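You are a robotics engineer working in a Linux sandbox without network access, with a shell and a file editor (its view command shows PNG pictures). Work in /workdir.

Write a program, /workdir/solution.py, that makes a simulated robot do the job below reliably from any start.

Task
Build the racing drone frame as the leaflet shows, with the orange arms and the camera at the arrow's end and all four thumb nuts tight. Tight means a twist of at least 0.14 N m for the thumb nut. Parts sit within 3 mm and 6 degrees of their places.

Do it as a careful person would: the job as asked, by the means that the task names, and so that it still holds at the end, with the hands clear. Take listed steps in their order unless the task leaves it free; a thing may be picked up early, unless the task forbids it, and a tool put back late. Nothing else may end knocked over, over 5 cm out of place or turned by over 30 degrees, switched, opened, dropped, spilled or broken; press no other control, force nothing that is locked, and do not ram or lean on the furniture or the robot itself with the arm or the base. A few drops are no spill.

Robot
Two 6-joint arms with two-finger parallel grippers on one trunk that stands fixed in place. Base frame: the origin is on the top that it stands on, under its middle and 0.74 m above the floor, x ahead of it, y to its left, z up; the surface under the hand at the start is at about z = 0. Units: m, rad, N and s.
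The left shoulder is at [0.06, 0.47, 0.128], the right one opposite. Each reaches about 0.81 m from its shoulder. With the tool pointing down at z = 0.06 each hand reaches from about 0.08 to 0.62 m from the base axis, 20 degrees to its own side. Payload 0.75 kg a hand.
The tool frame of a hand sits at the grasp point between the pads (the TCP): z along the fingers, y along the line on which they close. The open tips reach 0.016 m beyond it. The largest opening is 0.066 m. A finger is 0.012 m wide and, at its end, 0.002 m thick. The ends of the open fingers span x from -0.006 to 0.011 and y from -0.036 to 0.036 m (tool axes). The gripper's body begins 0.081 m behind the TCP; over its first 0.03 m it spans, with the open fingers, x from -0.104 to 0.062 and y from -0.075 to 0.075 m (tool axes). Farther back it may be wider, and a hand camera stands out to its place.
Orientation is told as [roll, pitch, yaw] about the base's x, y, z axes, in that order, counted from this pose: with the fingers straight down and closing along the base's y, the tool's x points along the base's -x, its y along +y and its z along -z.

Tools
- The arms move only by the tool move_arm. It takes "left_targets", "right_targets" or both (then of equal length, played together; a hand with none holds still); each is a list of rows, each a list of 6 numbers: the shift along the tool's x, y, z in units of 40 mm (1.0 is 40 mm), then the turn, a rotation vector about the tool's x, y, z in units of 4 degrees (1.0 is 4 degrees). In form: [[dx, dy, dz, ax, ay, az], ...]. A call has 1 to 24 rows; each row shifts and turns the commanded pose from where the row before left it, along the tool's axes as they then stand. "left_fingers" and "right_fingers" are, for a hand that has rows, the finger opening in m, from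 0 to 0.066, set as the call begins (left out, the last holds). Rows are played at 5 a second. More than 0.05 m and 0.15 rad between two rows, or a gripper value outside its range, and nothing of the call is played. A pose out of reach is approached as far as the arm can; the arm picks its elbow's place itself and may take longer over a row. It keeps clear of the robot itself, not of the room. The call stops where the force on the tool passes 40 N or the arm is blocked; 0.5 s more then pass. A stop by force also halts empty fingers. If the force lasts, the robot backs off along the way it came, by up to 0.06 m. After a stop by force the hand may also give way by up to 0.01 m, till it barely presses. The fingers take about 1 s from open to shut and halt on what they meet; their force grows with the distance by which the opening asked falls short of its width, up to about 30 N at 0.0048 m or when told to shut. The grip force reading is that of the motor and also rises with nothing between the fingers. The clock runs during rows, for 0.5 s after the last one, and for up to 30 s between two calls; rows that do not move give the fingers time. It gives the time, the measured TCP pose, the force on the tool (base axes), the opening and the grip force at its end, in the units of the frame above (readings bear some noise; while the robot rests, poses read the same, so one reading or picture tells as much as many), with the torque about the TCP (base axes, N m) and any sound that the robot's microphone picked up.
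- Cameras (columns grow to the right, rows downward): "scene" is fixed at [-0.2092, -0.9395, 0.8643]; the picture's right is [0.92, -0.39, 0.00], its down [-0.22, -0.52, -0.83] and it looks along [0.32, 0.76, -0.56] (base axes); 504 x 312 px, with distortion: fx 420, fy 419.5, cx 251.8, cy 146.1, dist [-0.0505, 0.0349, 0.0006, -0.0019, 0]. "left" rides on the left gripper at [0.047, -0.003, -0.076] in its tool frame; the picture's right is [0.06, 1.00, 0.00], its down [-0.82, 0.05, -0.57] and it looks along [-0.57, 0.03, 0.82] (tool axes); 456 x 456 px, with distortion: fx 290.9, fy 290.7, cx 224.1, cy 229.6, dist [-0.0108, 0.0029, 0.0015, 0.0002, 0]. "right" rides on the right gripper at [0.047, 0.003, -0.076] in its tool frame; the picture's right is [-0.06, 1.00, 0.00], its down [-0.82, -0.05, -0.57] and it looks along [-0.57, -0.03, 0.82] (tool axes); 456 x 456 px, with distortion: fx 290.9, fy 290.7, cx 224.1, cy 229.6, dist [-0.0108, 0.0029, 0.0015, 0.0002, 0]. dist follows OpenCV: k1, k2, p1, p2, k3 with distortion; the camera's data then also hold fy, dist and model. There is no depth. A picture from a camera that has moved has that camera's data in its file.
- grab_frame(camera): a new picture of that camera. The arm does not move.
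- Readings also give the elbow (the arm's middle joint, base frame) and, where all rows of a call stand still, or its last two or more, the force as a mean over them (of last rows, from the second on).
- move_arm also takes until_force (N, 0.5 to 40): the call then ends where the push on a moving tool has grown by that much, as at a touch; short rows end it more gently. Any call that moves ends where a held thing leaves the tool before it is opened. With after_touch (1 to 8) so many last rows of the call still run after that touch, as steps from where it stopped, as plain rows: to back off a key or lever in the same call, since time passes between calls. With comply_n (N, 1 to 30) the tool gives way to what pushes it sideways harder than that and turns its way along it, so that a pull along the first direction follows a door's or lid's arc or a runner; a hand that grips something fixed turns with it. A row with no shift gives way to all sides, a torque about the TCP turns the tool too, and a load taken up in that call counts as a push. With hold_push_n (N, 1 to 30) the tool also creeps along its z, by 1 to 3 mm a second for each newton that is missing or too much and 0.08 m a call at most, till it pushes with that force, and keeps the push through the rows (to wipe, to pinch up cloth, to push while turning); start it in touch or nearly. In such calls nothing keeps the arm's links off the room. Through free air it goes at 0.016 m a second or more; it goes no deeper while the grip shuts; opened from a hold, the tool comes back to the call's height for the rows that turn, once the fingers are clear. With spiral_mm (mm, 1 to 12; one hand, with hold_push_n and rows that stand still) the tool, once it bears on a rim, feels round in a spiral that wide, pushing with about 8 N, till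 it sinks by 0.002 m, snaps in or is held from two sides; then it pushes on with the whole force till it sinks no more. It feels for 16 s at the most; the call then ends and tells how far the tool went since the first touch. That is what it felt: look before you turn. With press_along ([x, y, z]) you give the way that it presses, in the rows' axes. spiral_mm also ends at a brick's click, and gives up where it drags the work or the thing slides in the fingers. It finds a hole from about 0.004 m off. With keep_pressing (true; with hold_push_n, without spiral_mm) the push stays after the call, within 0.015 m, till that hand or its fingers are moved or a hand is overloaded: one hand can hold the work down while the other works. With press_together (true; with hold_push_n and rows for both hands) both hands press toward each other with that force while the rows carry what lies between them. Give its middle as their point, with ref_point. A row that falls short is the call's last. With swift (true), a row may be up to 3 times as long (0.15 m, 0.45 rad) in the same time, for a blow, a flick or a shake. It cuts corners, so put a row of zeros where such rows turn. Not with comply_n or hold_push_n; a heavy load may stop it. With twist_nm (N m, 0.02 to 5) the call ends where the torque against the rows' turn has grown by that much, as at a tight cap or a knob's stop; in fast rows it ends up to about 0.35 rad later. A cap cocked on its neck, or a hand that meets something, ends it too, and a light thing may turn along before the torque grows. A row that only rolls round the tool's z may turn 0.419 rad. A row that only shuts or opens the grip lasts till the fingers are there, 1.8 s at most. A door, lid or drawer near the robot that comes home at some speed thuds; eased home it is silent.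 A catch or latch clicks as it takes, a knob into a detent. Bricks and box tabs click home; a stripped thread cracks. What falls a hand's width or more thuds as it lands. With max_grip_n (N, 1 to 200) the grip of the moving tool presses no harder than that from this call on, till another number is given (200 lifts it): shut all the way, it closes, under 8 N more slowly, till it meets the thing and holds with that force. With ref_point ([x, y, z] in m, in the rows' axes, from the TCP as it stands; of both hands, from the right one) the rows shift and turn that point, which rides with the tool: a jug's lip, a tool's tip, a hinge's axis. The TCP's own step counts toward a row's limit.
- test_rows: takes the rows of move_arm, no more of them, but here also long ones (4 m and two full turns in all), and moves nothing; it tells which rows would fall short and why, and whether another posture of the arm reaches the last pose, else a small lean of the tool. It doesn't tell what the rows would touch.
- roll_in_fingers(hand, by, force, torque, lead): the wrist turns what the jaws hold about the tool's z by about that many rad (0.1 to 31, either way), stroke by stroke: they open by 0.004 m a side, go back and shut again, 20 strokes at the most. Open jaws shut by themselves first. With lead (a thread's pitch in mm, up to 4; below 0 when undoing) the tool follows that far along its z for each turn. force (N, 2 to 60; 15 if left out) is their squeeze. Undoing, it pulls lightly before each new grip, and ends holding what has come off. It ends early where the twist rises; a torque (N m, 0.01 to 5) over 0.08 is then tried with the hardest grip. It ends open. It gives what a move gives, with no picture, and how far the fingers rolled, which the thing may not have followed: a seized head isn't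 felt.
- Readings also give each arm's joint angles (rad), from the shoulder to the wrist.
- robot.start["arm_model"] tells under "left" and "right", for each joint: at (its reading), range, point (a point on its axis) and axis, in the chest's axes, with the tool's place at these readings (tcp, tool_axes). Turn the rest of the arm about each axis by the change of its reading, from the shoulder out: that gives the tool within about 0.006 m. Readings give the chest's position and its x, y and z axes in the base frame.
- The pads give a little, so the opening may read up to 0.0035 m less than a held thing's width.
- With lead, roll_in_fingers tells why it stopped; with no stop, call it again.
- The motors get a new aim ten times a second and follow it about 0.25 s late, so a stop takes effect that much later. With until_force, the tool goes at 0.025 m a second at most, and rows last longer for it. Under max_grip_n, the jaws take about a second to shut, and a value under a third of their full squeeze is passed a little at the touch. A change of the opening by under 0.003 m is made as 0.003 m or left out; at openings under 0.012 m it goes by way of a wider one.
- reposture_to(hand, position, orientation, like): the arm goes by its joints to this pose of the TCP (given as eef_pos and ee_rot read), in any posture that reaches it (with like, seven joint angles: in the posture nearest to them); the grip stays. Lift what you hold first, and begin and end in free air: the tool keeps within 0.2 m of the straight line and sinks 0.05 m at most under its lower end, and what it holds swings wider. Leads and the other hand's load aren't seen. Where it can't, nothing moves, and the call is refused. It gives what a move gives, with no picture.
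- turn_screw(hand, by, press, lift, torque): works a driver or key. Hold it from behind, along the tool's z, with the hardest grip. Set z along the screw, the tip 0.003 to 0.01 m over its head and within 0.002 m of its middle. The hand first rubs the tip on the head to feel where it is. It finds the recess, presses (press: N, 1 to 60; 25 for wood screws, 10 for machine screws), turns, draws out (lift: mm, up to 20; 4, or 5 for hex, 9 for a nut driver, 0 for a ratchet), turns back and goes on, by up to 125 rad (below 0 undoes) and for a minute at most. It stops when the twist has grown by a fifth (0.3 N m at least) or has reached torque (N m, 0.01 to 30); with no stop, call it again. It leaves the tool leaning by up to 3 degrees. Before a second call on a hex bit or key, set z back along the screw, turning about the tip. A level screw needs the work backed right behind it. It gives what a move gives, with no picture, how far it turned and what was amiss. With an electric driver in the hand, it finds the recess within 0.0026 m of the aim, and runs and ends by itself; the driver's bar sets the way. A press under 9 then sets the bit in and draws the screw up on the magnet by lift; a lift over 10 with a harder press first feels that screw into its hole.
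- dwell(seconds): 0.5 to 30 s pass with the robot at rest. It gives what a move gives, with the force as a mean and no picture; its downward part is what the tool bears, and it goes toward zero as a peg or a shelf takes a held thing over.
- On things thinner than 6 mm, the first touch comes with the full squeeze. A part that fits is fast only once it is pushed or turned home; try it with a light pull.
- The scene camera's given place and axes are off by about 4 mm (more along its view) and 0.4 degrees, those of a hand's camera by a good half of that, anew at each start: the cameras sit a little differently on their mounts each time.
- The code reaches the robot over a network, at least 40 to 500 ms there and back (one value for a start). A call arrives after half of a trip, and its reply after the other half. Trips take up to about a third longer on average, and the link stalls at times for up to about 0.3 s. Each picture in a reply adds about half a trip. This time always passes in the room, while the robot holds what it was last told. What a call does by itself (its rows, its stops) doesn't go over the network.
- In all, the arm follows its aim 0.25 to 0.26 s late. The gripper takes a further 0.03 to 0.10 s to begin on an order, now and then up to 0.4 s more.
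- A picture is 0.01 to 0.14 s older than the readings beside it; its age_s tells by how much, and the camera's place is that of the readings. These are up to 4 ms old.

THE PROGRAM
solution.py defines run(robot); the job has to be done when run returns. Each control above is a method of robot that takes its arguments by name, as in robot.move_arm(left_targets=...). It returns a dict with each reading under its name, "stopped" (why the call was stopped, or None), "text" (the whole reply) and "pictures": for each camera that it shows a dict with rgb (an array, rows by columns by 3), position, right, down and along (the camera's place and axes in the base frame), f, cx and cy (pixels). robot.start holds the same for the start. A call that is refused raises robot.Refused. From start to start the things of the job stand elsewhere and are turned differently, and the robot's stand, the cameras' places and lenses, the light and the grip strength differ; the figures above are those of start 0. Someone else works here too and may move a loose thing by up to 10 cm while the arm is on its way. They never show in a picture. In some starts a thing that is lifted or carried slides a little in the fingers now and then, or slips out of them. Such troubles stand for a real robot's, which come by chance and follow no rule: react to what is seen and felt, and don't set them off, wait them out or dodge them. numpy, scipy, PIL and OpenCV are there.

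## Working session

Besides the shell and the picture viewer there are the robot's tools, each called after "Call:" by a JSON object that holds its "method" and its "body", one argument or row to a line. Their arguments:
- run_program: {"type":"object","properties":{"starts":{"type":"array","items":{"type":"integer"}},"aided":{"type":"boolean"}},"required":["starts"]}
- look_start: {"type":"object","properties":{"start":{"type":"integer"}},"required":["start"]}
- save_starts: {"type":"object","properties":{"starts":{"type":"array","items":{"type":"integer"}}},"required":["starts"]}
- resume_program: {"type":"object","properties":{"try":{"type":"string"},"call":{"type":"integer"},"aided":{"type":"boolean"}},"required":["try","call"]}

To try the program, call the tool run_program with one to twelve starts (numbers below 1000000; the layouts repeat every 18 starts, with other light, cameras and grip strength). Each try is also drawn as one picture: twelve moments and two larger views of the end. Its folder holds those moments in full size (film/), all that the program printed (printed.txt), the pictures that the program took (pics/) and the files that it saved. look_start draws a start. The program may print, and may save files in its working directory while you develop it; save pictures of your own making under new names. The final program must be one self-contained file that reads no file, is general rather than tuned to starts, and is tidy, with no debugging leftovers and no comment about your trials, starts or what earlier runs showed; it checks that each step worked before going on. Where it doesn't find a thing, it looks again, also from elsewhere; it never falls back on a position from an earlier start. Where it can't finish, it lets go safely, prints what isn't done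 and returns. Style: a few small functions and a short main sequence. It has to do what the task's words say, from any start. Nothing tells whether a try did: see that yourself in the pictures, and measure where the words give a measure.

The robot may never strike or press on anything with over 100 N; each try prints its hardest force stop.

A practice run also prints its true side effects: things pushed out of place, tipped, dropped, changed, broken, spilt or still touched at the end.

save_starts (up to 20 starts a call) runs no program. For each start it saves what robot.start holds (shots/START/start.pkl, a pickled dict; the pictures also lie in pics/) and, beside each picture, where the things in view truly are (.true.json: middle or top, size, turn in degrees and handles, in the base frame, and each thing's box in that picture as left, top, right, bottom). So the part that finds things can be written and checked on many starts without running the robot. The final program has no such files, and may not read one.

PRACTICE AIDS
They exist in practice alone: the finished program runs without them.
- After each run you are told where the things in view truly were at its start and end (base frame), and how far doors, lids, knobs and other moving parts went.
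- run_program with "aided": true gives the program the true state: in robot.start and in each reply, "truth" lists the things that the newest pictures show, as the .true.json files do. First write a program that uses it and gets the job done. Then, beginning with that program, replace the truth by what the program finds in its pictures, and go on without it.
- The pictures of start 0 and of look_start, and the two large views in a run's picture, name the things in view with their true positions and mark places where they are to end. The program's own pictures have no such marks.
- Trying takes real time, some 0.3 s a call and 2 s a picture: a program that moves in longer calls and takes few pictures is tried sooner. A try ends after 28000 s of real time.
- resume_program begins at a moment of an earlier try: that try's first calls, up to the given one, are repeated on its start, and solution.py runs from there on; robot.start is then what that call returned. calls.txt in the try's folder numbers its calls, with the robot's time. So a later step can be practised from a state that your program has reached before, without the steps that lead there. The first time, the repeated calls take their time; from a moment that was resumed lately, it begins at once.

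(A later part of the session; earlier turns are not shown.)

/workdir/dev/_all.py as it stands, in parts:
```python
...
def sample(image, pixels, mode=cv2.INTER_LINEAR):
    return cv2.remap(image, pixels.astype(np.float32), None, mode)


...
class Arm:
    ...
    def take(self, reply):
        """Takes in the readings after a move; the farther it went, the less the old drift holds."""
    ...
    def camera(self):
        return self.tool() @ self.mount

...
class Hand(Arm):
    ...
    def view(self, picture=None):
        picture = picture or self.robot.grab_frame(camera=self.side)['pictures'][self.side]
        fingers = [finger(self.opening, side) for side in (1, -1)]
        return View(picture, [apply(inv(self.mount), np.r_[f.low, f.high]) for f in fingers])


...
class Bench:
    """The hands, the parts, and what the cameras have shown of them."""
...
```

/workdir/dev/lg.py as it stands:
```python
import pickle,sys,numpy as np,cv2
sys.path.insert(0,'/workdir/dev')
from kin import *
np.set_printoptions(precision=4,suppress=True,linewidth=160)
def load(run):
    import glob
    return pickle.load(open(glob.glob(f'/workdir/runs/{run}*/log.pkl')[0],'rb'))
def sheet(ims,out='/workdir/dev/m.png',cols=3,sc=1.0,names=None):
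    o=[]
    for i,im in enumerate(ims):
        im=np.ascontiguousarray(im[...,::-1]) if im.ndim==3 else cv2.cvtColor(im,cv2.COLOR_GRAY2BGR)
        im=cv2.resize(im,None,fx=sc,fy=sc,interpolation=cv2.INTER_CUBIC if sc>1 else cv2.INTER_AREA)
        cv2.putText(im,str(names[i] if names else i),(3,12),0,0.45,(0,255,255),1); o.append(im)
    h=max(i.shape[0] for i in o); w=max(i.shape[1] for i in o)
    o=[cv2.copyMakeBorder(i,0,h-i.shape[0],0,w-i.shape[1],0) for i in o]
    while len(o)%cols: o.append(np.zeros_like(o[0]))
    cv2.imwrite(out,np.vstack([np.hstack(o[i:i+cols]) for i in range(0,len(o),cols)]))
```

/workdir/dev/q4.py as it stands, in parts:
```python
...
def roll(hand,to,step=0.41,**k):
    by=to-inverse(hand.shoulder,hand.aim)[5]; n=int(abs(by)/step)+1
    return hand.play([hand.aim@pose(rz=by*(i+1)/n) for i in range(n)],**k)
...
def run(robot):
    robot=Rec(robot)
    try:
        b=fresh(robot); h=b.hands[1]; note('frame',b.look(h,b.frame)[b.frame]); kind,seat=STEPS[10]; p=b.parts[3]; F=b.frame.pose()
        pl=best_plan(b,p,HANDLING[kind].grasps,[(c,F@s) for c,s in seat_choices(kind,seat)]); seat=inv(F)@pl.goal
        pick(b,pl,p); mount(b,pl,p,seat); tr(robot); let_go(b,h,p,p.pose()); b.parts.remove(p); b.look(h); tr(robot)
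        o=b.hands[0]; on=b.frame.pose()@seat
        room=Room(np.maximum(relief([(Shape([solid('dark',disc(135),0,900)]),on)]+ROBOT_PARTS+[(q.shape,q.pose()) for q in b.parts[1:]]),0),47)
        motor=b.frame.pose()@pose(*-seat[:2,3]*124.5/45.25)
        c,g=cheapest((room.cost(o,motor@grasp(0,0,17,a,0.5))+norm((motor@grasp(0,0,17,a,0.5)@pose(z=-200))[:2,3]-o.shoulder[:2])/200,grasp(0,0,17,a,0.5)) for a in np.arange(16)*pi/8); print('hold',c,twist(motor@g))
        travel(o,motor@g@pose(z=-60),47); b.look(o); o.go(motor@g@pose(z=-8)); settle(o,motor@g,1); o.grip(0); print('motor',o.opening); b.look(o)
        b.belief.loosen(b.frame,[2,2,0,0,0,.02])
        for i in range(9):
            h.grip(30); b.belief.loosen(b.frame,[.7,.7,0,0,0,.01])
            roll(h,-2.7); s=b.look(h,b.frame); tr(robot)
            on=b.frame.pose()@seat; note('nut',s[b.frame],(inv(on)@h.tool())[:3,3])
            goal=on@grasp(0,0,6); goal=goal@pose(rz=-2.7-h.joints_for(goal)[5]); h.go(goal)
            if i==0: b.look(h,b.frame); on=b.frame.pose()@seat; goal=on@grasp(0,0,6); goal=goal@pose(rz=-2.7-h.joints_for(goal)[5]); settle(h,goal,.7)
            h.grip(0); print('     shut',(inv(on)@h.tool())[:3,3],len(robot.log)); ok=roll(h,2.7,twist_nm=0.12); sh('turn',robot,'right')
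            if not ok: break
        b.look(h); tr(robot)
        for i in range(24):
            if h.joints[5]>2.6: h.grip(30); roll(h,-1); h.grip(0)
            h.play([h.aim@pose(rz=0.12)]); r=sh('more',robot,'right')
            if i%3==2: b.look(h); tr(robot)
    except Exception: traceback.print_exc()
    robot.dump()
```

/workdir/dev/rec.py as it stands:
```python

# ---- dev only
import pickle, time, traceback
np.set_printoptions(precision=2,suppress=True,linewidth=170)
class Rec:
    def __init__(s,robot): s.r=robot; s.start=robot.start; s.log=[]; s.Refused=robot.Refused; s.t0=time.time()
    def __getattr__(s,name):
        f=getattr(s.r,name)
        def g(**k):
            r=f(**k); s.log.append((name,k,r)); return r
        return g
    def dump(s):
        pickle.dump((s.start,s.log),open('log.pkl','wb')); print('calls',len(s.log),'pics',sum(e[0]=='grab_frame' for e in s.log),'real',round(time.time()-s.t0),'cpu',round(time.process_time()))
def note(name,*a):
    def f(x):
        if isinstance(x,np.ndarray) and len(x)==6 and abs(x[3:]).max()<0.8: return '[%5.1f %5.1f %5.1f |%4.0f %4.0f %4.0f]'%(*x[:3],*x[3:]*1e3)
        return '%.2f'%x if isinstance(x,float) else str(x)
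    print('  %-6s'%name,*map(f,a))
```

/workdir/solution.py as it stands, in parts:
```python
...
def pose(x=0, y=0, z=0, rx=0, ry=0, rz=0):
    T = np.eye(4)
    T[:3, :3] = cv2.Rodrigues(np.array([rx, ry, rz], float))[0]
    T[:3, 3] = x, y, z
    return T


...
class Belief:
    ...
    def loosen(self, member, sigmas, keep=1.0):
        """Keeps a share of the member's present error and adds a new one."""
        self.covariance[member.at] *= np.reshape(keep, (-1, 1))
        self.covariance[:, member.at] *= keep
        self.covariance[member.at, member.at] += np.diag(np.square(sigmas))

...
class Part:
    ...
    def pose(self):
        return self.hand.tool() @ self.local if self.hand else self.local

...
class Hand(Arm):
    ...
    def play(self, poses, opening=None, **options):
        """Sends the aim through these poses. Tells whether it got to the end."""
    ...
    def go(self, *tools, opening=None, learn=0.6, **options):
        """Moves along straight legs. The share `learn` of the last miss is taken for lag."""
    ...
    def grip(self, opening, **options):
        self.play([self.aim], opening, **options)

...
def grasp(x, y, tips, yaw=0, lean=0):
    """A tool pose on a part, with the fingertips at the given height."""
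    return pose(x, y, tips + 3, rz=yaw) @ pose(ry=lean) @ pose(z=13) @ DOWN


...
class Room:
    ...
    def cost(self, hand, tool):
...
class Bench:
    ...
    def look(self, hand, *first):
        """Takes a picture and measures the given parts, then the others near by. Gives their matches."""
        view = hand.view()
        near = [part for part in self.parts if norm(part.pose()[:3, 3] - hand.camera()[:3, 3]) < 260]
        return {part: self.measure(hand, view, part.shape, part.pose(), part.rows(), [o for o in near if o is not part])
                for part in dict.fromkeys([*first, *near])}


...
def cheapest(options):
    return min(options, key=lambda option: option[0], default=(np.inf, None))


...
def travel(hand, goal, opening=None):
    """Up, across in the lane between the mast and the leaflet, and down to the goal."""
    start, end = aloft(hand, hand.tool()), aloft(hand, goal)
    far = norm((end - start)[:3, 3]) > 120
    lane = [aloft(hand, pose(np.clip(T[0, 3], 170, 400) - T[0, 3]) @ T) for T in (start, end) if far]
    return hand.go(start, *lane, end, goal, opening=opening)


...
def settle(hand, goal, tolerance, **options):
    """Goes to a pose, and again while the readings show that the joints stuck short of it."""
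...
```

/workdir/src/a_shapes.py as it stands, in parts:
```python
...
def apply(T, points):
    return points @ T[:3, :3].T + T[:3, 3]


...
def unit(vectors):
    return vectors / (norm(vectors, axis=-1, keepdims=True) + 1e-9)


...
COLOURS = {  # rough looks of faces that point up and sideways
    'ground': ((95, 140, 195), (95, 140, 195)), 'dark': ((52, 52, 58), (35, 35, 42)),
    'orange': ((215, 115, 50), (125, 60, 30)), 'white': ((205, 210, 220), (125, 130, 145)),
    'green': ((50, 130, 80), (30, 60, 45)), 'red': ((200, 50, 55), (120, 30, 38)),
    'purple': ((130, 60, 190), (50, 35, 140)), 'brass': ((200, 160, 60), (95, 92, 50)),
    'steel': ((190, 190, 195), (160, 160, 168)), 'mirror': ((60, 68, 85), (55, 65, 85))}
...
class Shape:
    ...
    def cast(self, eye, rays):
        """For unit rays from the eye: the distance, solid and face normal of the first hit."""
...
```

Call:
{"method": "resume_program", "body": {
  "try": "010_start9",
  "call": 351,
  "aided": true
}}

```text
start 9: the program ran to its end; ended at 618 s after 123 calls; force stops 0; side effects: racer arm3 is still touched; racer nut3 is still touched; picture: runs/017_start9/film.png
truly, at the start (base frame, m): bottom plate middle [0.276, 0.148, 0.025], turned -85.0 degrees; motor arm middle [0.217, 0.287, 0.021], turned 70.0 degrees; motor arm middle [0.312, 0.329, 0.021], turned -102.0 degrees; motor arm middle [0.39, 0.229, 0.021], turned -97.0 degrees; motor arm middle [0.464, 0.319, 0.021], turned 109.0 degrees; camera deck middle [0.415, 0.088, 0.011], turned 92.0 degrees; top plate middle [0.327, -0.071, 0.008], turned 143.0 degrees; spacer middle [0.493, -0.137, 0.012], turned -1.0 degrees; spacer middle [0.308, -0.282, 0.012], turned -148.0 degrees; spacer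 middle [0.244, -0.139, 0.012], turned -29.0 degrees; spacer middle [0.107, -0.166, 0.012], turned -153.0 degrees; thumb nut middle [0.356, -0.182, 0.007], turned -69.0 degrees; thumb nut middle [0.203, -0.273, 0.007], turned -99.0 degrees; thumb nut middle [0.424, -0.156, 0.007], turned -81.0 degrees; thumb nut middle [0.303, -0.166, 0.007], turned -70.0 degrees; push-on propeller middle [0.361, -0.385, 0.008], turned -98.0 degrees
truly, at the end (base frame, m): bottom plate middle [0.203, 0.013, 0.028], turned -92.0 degrees; motor arm middle [0.162, -0.044, 0.024], turned -135.0 degrees; motor arm middle [0.163, 0.068, 0.025], turned 137.0 degrees; motor arm middle [0.275, 0.069, 0.028], turned 47.0 degrees; motor arm middle [0.274, -0.047, 0.027], turned -47.0 degrees; camera deck middle [0.21, 0.012, 0.027], turned -92.0 degrees; top plate middle [0.219, 0.012, 0.051], turned 178.0 degrees; spacer middle [0.25, -0.021, 0.032], turned -45.0 degrees; spacer middle [0.186, -0.019, 0.03], turned -136.0 degrees; thumb nut middle [0.203, -0.273, 0.007], turned -99.0 degrees; thumb nut middle [0.185, -0.019, 0.051], turned 98.0 degrees; racing frame leaflet middle [0.623, 0.125, 0.133], turned -90.0 degrees; push-on propeller middle [0.245, -0.385, 0.008], turned -84.0 degrees; push-on propeller middle [0.303, -0.385, 0.008], turned -95.0 degrees; push-on propeller middle [0.361, -0.385, 0.008], turned -98.0 degrees; push-on propeller middle [0.419, -0.385, 0.008], turned -86.0 degrees
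6, -0.021, 0.05], -120.0)]
more 585.1 [0.1866, -0.0214, 0.0684] Tz 0.09 w 0.0187 q 0.977 None []
more 586.1 [0.1865, -0.0214, 0.0684] Tz 0.13 w 0.0187 q 1.1 None []
more 587.1 [0.1865, -0.0213, 0.0685] Tz 0.16 w 0.0187 q 1.215 None []
      [('top plate', [0.219, 0.01, 0.05], 179.0), ('thumb nut', [0.186, -0.021, 0.05], -140.0)]
more 588.7 [0.1865, -0.0214, 0.0686] Tz 0.14 w 0.0187 q 1.333 None []
more 589.6 [0.1863, -0.0214, 0.0686] Tz 0.09 w 0.0187 q 1.459 None []
more 590.6 [0.1863, -0.0212, 0.0685] Tz 0.12 w 0.0187 q 1.576 None []
      [('top plate', [0.219, 0.01, 0.05], 179.0), ('thumb nut', [0.186, -0.021, 0.05], -161.0)]
more 592.2 [0.1863, -0.0212, 0.0686] Tz 0.18 w 0.0187 q 1.688 None []
more 593.2 [0.1862, -0.0211, 0.0686] Tz 0.15 w 0.0187 q 1.813 None []
more 594.2 [0.1861, -0.0212, 0.0687] Tz 0.18 w 0.0187 q 1.93 None []
      [('top plate', [0.219, 0.01, 0.051], 179.0), ('thumb nut', [0.186, -0.021, 0.051], 179.0)]
more 595.8 [0.186, -0.0212, 0.0688] Tz 0.1 w 0.0187 q 2.056 None []
more 596.8 [0.186, -0.0212, 0.0689] Tz 0.16 w 0.0187 q 2.176 None []
more 597.8 [0.186, -0.0212, 0.0689] Tz 0.19 w 0.0187 q 2.292 None []
      [('top plate', [0.219, 0.01, 0.051], 179.0), ('thumb nut', [0.186, -0.021, 0.051], 159.0)]
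more 599.3 [0.186, -0.0212, 0.0689] Tz 0.23 w 0.0187 q 2.409 None []
more 600.2 [0.186, -0.0212, 0.0689] Tz 0.17 w 0.0187 q 2.529 None []
more 601.2 [0.186, -0.0211, 0.0689] Tz 0.19 w 0.0187 q 2.649 None []
      [('top plate', [0.219, 0.01, 0.051], 179.0), ('thumb nut', [0.186, -0.021, 0.051], 139.0)]
more 608.1 [0.1871, -0.0216, 0.0685] Tz 0.03 w 0.0182 q -0.895 None []
more 609.1 [0.187, -0.0216, 0.0684] Tz 0.16 w 0.018 q -0.784 None []
more 610.3 [0.1866, -0.0214, 0.0687] Tz 0.16 w 0.018 q -0.663 None []
      [('top plate', [0.219, 0.011, 0.051], 179.0), ('thumb nut', [0.186, -0.02, 0.051], 133.0)]
more 611.9 [0.1864, -0.0217, 0.0688] Tz 0.18 w 0.018 q -0.543 None []
more 612.9 [0.1861, -0.0213, 0.0687] Tz 0.23 w 0.018 q -0.433 None []
more 613.9 [0.186, -0.0211, 0.0684] Tz 0.2 w 0.018 q -0.302 None []
      [('top plate', [0.219, 0.011, 0.051], 178.0), ('thumb nut', [0.185, -0.019, 0.051], 114.0)]
more 615.6 [0.1858, -0.0211, 0.0684] Tz 0.3 w 0.018 q -0.194 None []
more 616.8 [0.1857, -0.0212, 0.0684] Tz 0.3 w 0.018 q -0.077 None []
more 617.8 [0.1855, -0.0211, 0.0687] Tz 0.27 w 0.018 q 0.049 None []
      [('top plate', [0.219, 0.012, 0.051], 178.0), ('thumb nut', [0.185, -0.019, 0.051], 98.0)]
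calls 123 pics 30 real 278 cpu 5
```

```bash
cd /workdir; tail -n +12 runs/017_start9/printed.txt | head -50 | cut -c1-150
```

```text
  fix    [ -0.5   1.2  10.2 |   1   -0   -4]
  fix    [ -0.3   0.6  10.1 |   2    1   -1]
  fix    [ -0.4   0.5  10.0 |   2    1   -1]
  in     [ -0.3  -0.0   5.5 |  -3    5   -1]
  on     0.73 0.73 [ -0.3   0.0   4.5 |  -2    1   16] [ 0.21  0.2   0.27  8.94  5.81 22.45]
      [('top plate', [0.217, 0.01, 0.048], -179.0), ('thumb nut', [0.186, -0.023, 0.054], 131.0)]
      [('top plate', [0.217, 0.01, 0.048], -179.0), ('thumb nut', [0.186, -0.023, 0.054], 131.0)]
hold 3.1338179473579286 [304.83 105.64  31.43   1.07  -2.45   0.27]
motor 26.599999999999998
      [('top plate', [0.217, 0.01, 0.048], -179.0), ('thumb nut', [0.186, -0.023, 0.054], 131.0)]
  nut    0.68 [ 1.2   0.09 75.19]
     shut [-0.41  0.09 21.13] 50
turn 510.0 [0.1867, -0.0247, 0.0665] Tz 0.01 w 0.0187 q 2.695 None []
      [('top plate', [0.218, 0.009, 0.05], -179.0), ('thumb nut', [0.187, -0.023, 0.053], -177.0)]
  nut    0.61 [ 2.21  0.21 20.54]
     shut [ 1.25  1.08 21.73] 56
turn 521.8 [0.188, -0.0257, 0.0662] Tz 0.04 w 0.0182 q 2.686 None []
      [('top plate', [0.218, 0.008, 0.051], -179.0), ('thumb nut', [0.187, -0.024, 0.052], -128.0)]
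  nut    0.58 [-0.75  1.04 21.19]
     shut [ 0.08  0.07 19.96] 62
turn 534.1 [0.1872, -0.0258, 0.0653] Tz -0.03 w 0.0187 q 2.691 None []
      [('top plate', [0.218, 0.008, 0.051], -179.0), ('thumb nut', [0.187, -0.024, 0.052], -78.0)]
  nut    0.52 [ 0.87 -0.49 20.47]
     shut [ 1.01  0.2  20.98] 68
turn 547.4 [0.187, -0.0246, 0.0663] Tz 0.06 w 0.0182 q 2.686 None []
      [('top plate', [0.218, 0.009, 0.051], 179.0), ('thumb nut', [0.187, -0.022, 0.051], -26.0)]
  nut    0.52 [-0.06  1.34 19.59]
     shut [ 1.06 -0.25 22.43] 74
turn 559.3 [0.1872, -0.0227, 0.0683] Tz 0.01 w 0.0187 q 2.688 None []
      [('top plate', [0.218, 0.01, 0.051], 178.0), ('thumb nut', [0.186, -0.021, 0.05], 25.0)]
  nut    0.51 [ 0.17  0.1  22.38]
     shut [-0.59  0.05 21.36] 80
turn 571.4 [0.1869, -0.022, 0.0677] Tz 0.07 w 0.018 q 2.69 None []
      [('top plate', [0.219, 0.01, 0.05], 179.0), ('thumb nut', [0.186, -0.021, 0.05], 84.0)]
  nut    0.61 [-0.24  0.61 22.57]
     shut [-0.94 -0.1  22.65] 86
turn 583.6 [0.1867, -0.0214, 0.0683] Tz -0.05 w 0.0187 q 0.878 stopped in row 10 (right hand): the torque grew by the amoun []
      [('top plate', [0.219, 0.01, 0.05], 179.0), ('thumb nut', [0.186, -0.021, 0.05], -120.0)]
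more 585.1 [0.1866, -0.0214, 0.0684] Tz 0.09 w 0.0187 q 0.977 None []
more 586.1 [0.1865, -0.0214, 0.0684] Tz 0.13 w 0.0187 q 1.1 None []
more 587.1 [0.1865, -0.0213, 0.0685] Tz 0.16 w 0.0187 q 1.215 None []
      [('top plate', [0.219, 0.01, 0.05], 179.0), ('thumb nut', [0.186, -0.021, 0.05], -140.0)]
more 588.7 [0.1865, -0.0214, 0.0686] Tz 0.14 w 0.0187 q 1.333 None []
more 589.6 [0.1863, -0.0214, 0.0686] Tz 0.09 w 0.0187 q 1.459 None []
more 590.6 [0.1863, -0.0212, 0.0685] Tz 0.12 w 0.0187 q 1.576 None []
      [('top plate', [0.219, 0.01, 0.05], 179.0), ('thumb nut', [0.186, -0.021, 0.05], -161.0)]
more 592.2 [0.1863, -0.0212, 0.0686] Tz 0.18 w 0.0187 q 1.688 None []
more 593.2 [0.1862, -0.0211, 0.0686] Tz 0.15 w 0.0187 q 1.813 None []
more 594.2 [0.1861, -0.0212, 0.0687] Tz 0.18 w 0.0187 q 1.93 None []
      [('top plate', [0.219, 0.01, 0.051], 179.0), ('thumb nut', [0.186, -0.021, 0.051], 179.0)]
```

```bash
cd /workdir; python - <<'E'
s=open('dev/q4.py').read()
a=s.index("        c,g=cheapest("); b=s.index("        b.belief.loosen(b.frame,[2,2")
s=s[:a]+'''        g=grasp(0,0,7,np.arctan2(*-seat[1::-1,3]),0.5); print('hold',room.cost(o,motor@g))
        travel(o,motor@g@pose(z=-60),50); b.look(o); o.go(motor@g@pose(z=-8)); settle(o,motor@g,1); o.grip(34); print('motor',o.opening); b.look(o)
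'''+s[b:]
s=s.replace("twist_nm=0.12","twist_nm=0.15").replace("range(24)","range(30)").replace("h.play([h.aim@pose(rz=0.12)])","h.play([h.aim@pose(rz=0.125),h.aim@pose(rz=0.25)])").replace("roll(h,-1)","roll(h,-2.7)").replace("if i%3==2","if i%4==3")
open('dev/q4.py','w').write(s)
E
cat src/[a-z]_*.py dev/rec.py dev/q4.py > solution.py
```

```text
(no output)
```

Call:
{"method": "resume_program", "body": {
  "try": "010_start9",
  "call": 351,
  "aided": true
}}

```text
start 9: the program ran to its end; ended at 635 s after 129 calls; force stops 0; side effects: none; picture: runs/018_start9/film.png
truly, at the start (base frame, m): bottom plate middle [0.276, 0.148, 0.025], turned -85.0 degrees; motor arm middle [0.217, 0.287, 0.021], turned 70.0 degrees; motor arm middle [0.312, 0.329, 0.021], turned -102.0 degrees; motor arm middle [0.39, 0.229, 0.021], turned -97.0 degrees; motor arm middle [0.464, 0.319, 0.021], turned 109.0 degrees; camera deck middle [0.415, 0.088, 0.011], turned 92.0 degrees; top plate middle [0.327, -0.071, 0.008], turned 143.0 degrees; spacer middle [0.493, -0.137, 0.012], turned -1.0 degrees; spacer middle [0.308, -0.282, 0.012], turned -148.0 degrees; spacer middle [0.244, -0.139, 0.012], turned -29.0 degrees; spacer middle [0.107, -0.166, 0.012], turned -153.0 degrees; thumb nut middle [0.356, -0.182, 0.007], turned -69.0 degrees; thumb nut middle [0.203, -0.273, 0.007], turned -99.0 degrees; thumb nut middle [0.424, -0.156, 0.007], turned -81.0 degrees; thumb nut middle [0.303, -0.166, 0.007], turned -70.0 degrees; push-on propeller middle [0.361, -0.385, 0.008], turned -98.0 degrees
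truly, at the end (base frame, m): bottom plate middle [0.172, 0.013, 0.025], turned -101.0 degrees; motor arm middle [0.122, -0.034, 0.023], turned -146.0 degrees; motor arm middle [0.144, 0.076, 0.023], turned 123.0 degrees; motor arm middle [0.253, 0.057, 0.023], turned 38.0 degrees; motor arm middle [0.235, -0.055, 0.023], turned -52.0 degrees; camera deck middle [0.179, 0.012, 0.024], turned -101.0 degrees; top plate middle [0.188, 0.01, 0.048], turned 169.0 degrees; spacer middle [0.214, -0.027, 0.028], turned -53.0 degrees; spacer middle [0.151, -0.015, 0.028], turned -144.0 degrees; thumb nut middle [0.203, -0.273, 0.007], turned -99.0 degrees; thumb nut middle [0.151, -0.015, 0.049], turned 89.0 degrees; racing frame leaflet middle [0.623, 0.125, 0.133], turned -90.0 degrees; push-on propeller middle [0.245, -0.385, 0.008], turned -84.0 degrees; push-on propeller middle [0.303, -0.385, 0.008], turned -95.0 degrees; push-on propeller middle [0.361, -0.385, 0.008], turned -98.0 degrees; push-on propeller middle [0.419, -0.385, 0.008], turned -86.0 degrees
.646 stopped in row 2 (right hand): the held thing left the tool; []
more 592.7 [0.1786, -0.0236, 0.0672] Tz -0.01 w 0.0 q -0.408 None []
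      [('top plate', [0.206, 0.015, 0.048], 172.0), ('thumb nut', [0.17, -0.013, 0.049], 92.0)]
more 594.5 [0.1785, -0.0235, 0.0669] Tz 0.08 w 0.0 q -0.162 None []
more 595.8 [0.1789, -0.0236, 0.0668] Tz -0.03 w 0.0 q 0.096 None []
more 597.0 [0.1786, -0.0233, 0.0666] Tz 0.02 w 0.0 q 0.342 None []
more 598.2 [0.1783, -0.0242, 0.0667] Tz 0.01 w 0.0 q 0.592 None []
      [('top plate', [0.206, 0.015, 0.048], 172.0), ('thumb nut', [0.17, -0.013, 0.049], 92.0)]
more 599.9 [0.178, -0.0237, 0.0667] Tz 0.02 w 0.0 q 0.84 None []
more 601.1 [0.1783, -0.0238, 0.0667] Tz 0.02 w 0.0 q 1.094 None []
more 602.4 [0.1779, -0.0239, 0.0666] Tz 0.11 w 0.0 q 1.333 None []
more 603.6 [0.1771, -0.0241, 0.0666] Tz 0.08 w 0.0 q 1.592 None []
      [('top plate', [0.206, 0.017, 0.048], 172.0), ('thumb nut', [0.17, -0.01, 0.049], 91.0)]
more 605.4 [0.1763, -0.0248, 0.0667] Tz 0.09 w 0.0 q 1.836 None []
more 606.5 [0.1758, -0.0244, 0.0668] Tz 0.07 w 0.0 q 2.089 None []
more 607.8 [0.1753, -0.0242, 0.0669] Tz 0.1 w 0.0 q 2.335 None []
more 609.1 [0.1751, -0.0237, 0.0667] Tz 0.02 w 0.0 q 2.592 None []
      [('top plate', [0.209, 0.022, 0.048], 171.0), ('thumb nut', [0.172, -0.005, 0.049], 91.0)]
more 610.8 [0.1774, -0.0242, 0.0669] Tz -0.05 w 0.0 q 2.84 None []
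more 618.6 [0.178, -0.0229, 0.0677] Tz -0.02 w 0.0 q -2.463 None []
more 620.0 [0.1782, -0.0228, 0.0677] Tz 0.02 w 0.0 q -2.208 None []
more 621.2 [0.178, -0.0233, 0.0678] Tz -0.01 w 0.0 q -1.96 None []
      [('top plate', [0.188, 0.01, 0.048], 169.0)]
more 622.9 [0.1784, -0.0226, 0.068] Tz 0.0 w 0.0 q -1.717 None []
more 624.1 [0.1784, -0.0228, 0.0679] Tz 0.0 w 0.0 q -1.466 None []
more 625.3 [0.1784, -0.0229, 0.0679] Tz 0.04 w 0.0 q -1.213 None []
more 626.6 [0.1784, -0.0231, 0.0679] Tz 0.05 w 0.0 q -0.963 None []
      [('top plate', [0.188, 0.01, 0.048], 169.0)]
more 628.3 [0.1784, -0.0229, 0.0678] Tz 0.02 w 0.0 q -0.71 None []
more 629.6 [0.1784, -0.0231, 0.0677] Tz 0.0 w 0.0 q -0.459 None []
more 630.8 [0.1787, -0.0229, 0.0674] Tz -0.02 w 0.0 q -0.209 None []
more 632.0 [0.1779, -0.0231, 0.0673] Tz 0.02 w 0.0 q 0.037 None []
      [('top plate', [0.188, 0.01, 0.048], 169.0), ('thumb nut', [0.151, -0.015, 0.049], 89.0)]
more 633.7 [0.1783, -0.0233, 0.0672] Tz -0.04 w 0.0 q 0.291 None []
more 635.0 [0.1778, -0.0229, 0.0673] Tz 0.03 w 0.0 q 0.536 None []
calls 129 pics 30 real 194 cpu 5
```

```bash
cd /workdir; tail -n +16 runs/018_start9/printed.txt | head -45 | cut -c1-130
```

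```text
hold 1
motor 34.1
      [('top plate', [0.217, 0.011, 0.048], -179.0), ('thumb nut', [0.187, -0.022, 0.054], 140.0)]
  nut    0.71 [-0.62  0.2  77.93]
     shut [-0.12 -0.21 21.24] 45
turn 504.9 [0.1868, -0.0229, 0.0666] Tz 0.01 w 0.0182 q 2.695 None []
      [('top plate', [0.217, 0.01, 0.048], -179.0), ('thumb nut', [0.186, -0.022, 0.053], -169.0)]
  nut    0.66 [-0.24 -0.47 21.45]
     shut [-0.53 -0.34 23.87] 51
turn 517.4 [0.1866, -0.0222, 0.0686] Tz 0.0 w 0.0187 q 2.688 None []
      [('top plate', [0.217, 0.01, 0.048], 180.0), ('thumb nut', [0.185, -0.022, 0.052], -118.0)]
  nut    0.63 [-1.5   0.4  24.28]
     shut [ 0.07 -0.57 21.78] 57
turn 529.5 [0.1857, -0.0222, 0.0651] Tz 0.06 w 0.018 q 2.686 None []
      [('top plate', [0.217, 0.01, 0.048], 179.0), ('thumb nut', [0.185, -0.022, 0.052], -60.0)]
  nut    0.62 [ 0.51  0.14 20.15]
     shut [-0.76 -0.45 22.84] 63
turn 541.1 [0.1854, -0.0209, 0.0673] Tz 0.01 w 0.0187 q 2.684 None []
      [('top plate', [0.217, 0.01, 0.048], 179.0), ('thumb nut', [0.184, -0.021, 0.051], -10.0)]
  nut    0.65 [-1.85 -0.48 22.04]
     shut [-0.59 -0.04 21.95] 69
turn 553.2 [0.1847, -0.0224, 0.0659] Tz -0.01 w 0.018 q 2.686 None []
      [('top plate', [0.216, 0.009, 0.048], 179.0), ('thumb nut', [0.184, -0.023, 0.05], 47.0)]
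  nut    0.64 [-0.92 -0.01 21.77]
     shut [ 1.85  0.95 17.77] 75
turn 565.2 [0.1821, -0.0257, 0.0623] Tz 0.03 w 0.0187 q 2.688 None []
      [('top plate', [0.214, 0.007, 0.048], 178.0), ('thumb nut', [0.181, -0.024, 0.05], 98.0)]
  nut    0.61 [-0.8   1.98 18.95]
     shut [-0.21 -0.77 21.95] 81
turn 576.7 [0.1792, -0.0231, 0.0677] Tz 0.11 w 0.0182 q 2.679 None []
      [('top plate', [0.212, 0.007, 0.048], 177.0), ('thumb nut', [0.178, -0.023, 0.049], 155.0)]
  nut    0.60 [-0.84  0.89 24.87]
     shut [-0.21 -0.09 23.37] 87
turn 586.9 [0.1794, -0.0236, 0.0673] Tz -0.25 w 0.018 q -1.356 stopped in row 5 (right hand): the torque grew by the amount []
      [('top plate', [0.211, 0.008, 0.048], 180.0), ('thumb nut', [0.179, -0.024, 0.049], 100.0)]
more 588.7 [0.1778, -0.0232, 0.0675] Tz 0.27 w 0.0182 q -1.148 None []
more 589.8 [0.1783, -0.0233, 0.0674] Tz 0.07 w 0.0154 q -0.888 None []
more 591.5 [0.1782, -0.0237, 0.0673] Tz -0.03 w 0.0 q -0.646 stopped in row 2 (right hand): the held thing left the tool; []
more 592.7 [0.1786, -0.0236, 0.0672] Tz -0.01 w 0.0 q -0.408 None []
      [('top plate', [0.206, 0.015, 0.048], 172.0), ('thumb nut', [0.17, -0.013, 0.049], 92.0)]
more 594.5 [0.1785, -0.0235, 0.0669] Tz 0.08 w 0.0 q -0.162 None []
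more 595.8 [0.1789, -0.0236, 0.0668] Tz -0.03 w 0.0 q 0.096 None []
more 597.0 [0.1786, -0.0233, 0.0666] Tz 0.02 w 0.0 q 0.342 None []
more 598.2 [0.1783, -0.0242, 0.0667] Tz 0.01 w 0.0 q 0.592 None []
      [('top plate', [0.206, 0.015, 0.048], 172.0), ('thumb nut', [0.17, -0.013, 0.049], 92.0)]
```

```bash
cd /workdir/dev; cat > s4.py <<'E'
from eng import *
ims=[]
for run,sel in(('018_start9',(4,5,7,9,10,11,13,19)),('015_start9',(5,7,11,17))):
    st,L=load(run); P=[list(e[2]['pictures'].values())[0]['rgb'] for e in L if e[0]=='grab_frame']
    ims+=[P[i][130:240,170:280] for i in sel]
sheet(ims,cols=4,sc=3)
E
python s4.py
```

```text
(no output)
```

View /workdir/dev/m.png

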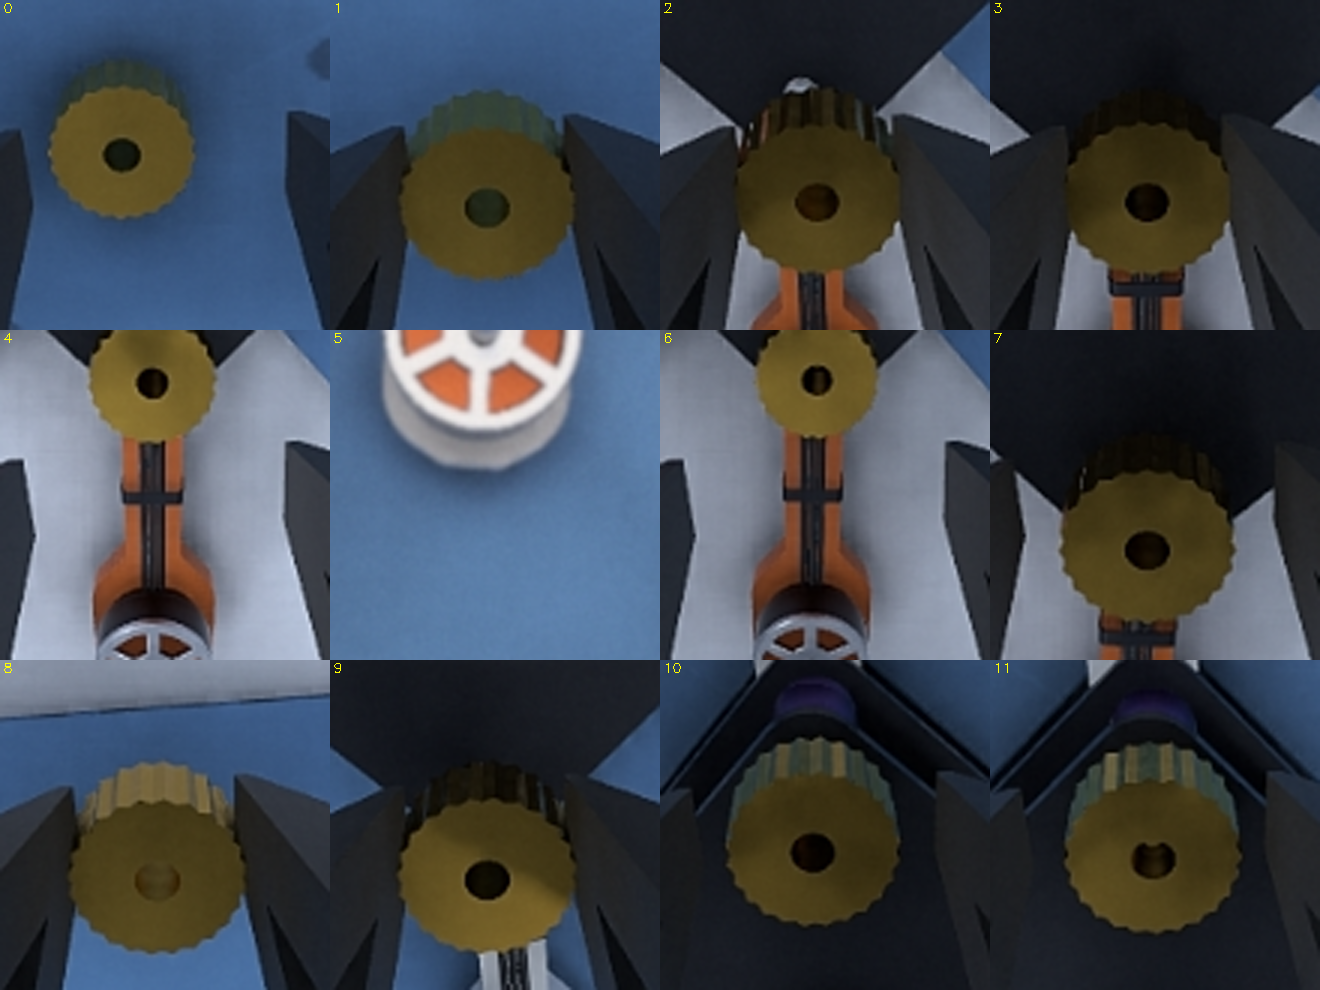

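```bash
cd /workdir; cat > src/f_spot.py <<'E'


# ---------------------------------------------------------------------------------- finding parts

def colour_masks(rgb):
    """Which pixels show which colour, judged against the blue mat."""
    def hsv(image):
        return cv2.split(cv2.cvtColor(np.clip(image, 0, None).astype(np.float32), cv2.COLOR_RGB2HSV))
    hue, saturation, value = hsv(rgb)
    mat = (abs(hue - 212) < 18) & (saturation > 0.33) & (value > 90)
    if mat.mean() > 0.04:
        hue, saturation, value = hsv(rgb * COLOURS['ground'][0] / np.median(rgb[mat], axis=0))

    def tinted(low, high, least=0.3):
        return ((hue - low) % 360 < high - low) & (saturation > least) & (value > 45)
    masks = {'ground': tinted(195, 226, 0.3) & (value > 105), 'white': (saturation < 0.3) & (value > 135),
             'dark': (value < 75) | ((value < 125) & (saturation < 0.36)), 'orange': tinted(5, 34),
             'brass': tinted(34, 100, 0.12), 'green': tinted(100, 185, 0.12), 'purple': tinted(232, 300), 'red': tinted(335, 372)}
    return {**masks, 'steel': masks['white'] | masks['dark'] | masks['orange'], 'mirror': masks['dark']}


def probes(shape, rest):
    """Points on a resting part as seen from above, by colour, and a ring on the table around it."""
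    step = max(1.5, np.ptp(shape.corners, axis=0).max() / 45)
    grid = np.mgrid[-150:150:step, -150:150:step, :1].transpose(1, 2, 3, 0).reshape(-1, 3)
    eye = np.array([0, 0, 3000.])
    rays = unit(grid - eye)
    depth, index, _ = shape.cast(apply(inv(rest), eye), rays @ rest[:3, :3])
    names = np.array([s.colour for s in shape.solids] + ['ground'])[index]
    points = np.where(index[:, None] < 0, grid, eye + np.minimum(depth, 4000)[:, None] * rays)
    groups, side = {}, round(np.sqrt(len(grid)))
    for name in set(names):
        inside = cv2.distanceTransform((names == name).reshape(side, side).astype(np.uint8), cv2.DIST_L2, 3).ravel() * step
        chosen = np.flatnonzero(abs(inside - 12) < step if name == 'ground' else inside > min(0.45 * inside.max(), 4))
        if (names == name).sum() * step ** 2 > 40:
            groups[name] = points[chosen[np.linspace(0, len(chosen) - 1, 16).astype(int)]]
    return groups


def resemblance(view, masks, camera, groups, places, turn):
    """For each place on the table: how well the picture shows the probes' colours there (0 to 1)."""
    centres, score = apply(inv(camera), places).astype(np.float32), 1
    for name, points in groups.items():
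        offsets = (points @ turn[:3, :3].T @ camera[:3, :3]).astype(np.float32)
        pixels = view.pixels(centres[:, None] + offsets)
        share = sample(masks[name], pixels, cv2.INTER_NEAREST).mean(1)
        if name == 'ground':
            share = share + sample(masks['white'], pixels, cv2.INTER_NEAREST).mean(1) * np.where(places[:, 0] < 260, 1, share)
            share = np.minimum(share + 0.25, 1)
        score = score * share
    return score ** (1 / len(groups))


def sightings(view, camera, shape, rest, turns_to_try):
    """Likely poses of a resting part in a picture, as (score, pose), the best first."""
    masks = {name: (mask * view.free).astype(np.uint8) for name, mask in colour_masks(view.rgb).items()}
    groups = probes(shape, rest)
    places = np.mgrid[0:700:3, -600:600:3, :1].reshape(3, -1).T.astype(float)
    places = places[norm(places[:, :2] - camera[:2, 3], axis=1) < 1.4 * camera[2, 3]]
    middle = min(((name, p) for name, points in groups.items() for p in points), key=lambda item: norm(item[1][:2]))
    found = []
    for turn in turns_to_try:
        likely = places[sample(masks[middle[0]], view.pixels(apply(inv(camera), places + apply(turn, middle[1])))[:, None][:32000], cv2.INTER_NEAREST)[:, 0] > 0]
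        if len(likely):
            scores = resemblance(view, masks, camera, groups, likely, turn)
            found += [(scores[i], pose(*likely[i]) @ turn @ rest) for i in np.argsort(-scores)[:40] if scores[i] > 0.5]
    distinct = []
    for score, T in sorted(found, key=lambda item: -item[0]):
        if all(norm((T - other)[:2, 3]) > 16 + np.ptp(shape.corners[:, 1]) / 3 for _, other in distinct):
            distinct.append((score, T))
    return distinct
E
cat > dev/t8.py <<'E'
from eng import *
class R: pass
st,L=load(sys.argv[1]); r=R(); r.start=st; b=Bench(r); H={h.side:h for h in b.hands}; ims=[]
for name,k,rep in L:
    if name=='move_arm':
        for h in b.hands: h.take(rep)
    else:
        h=H[k['camera']]; v=h.view(rep['pictures'][h.side]); m=colour_masks(v.rgb); im=np.full(v.rgb.shape,(255,0,255),np.uint8)
        for n in('dark','white','ground','orange','brass','green','purple','red'): im[m[n]]=COLOURS[n][0]
        im[v.free==0]=0; ims.append(im)
sheet(ims,cols=4,sc=0.75)
E
cd dev; python t8.py 009_start103
```

```text
(no output)
```

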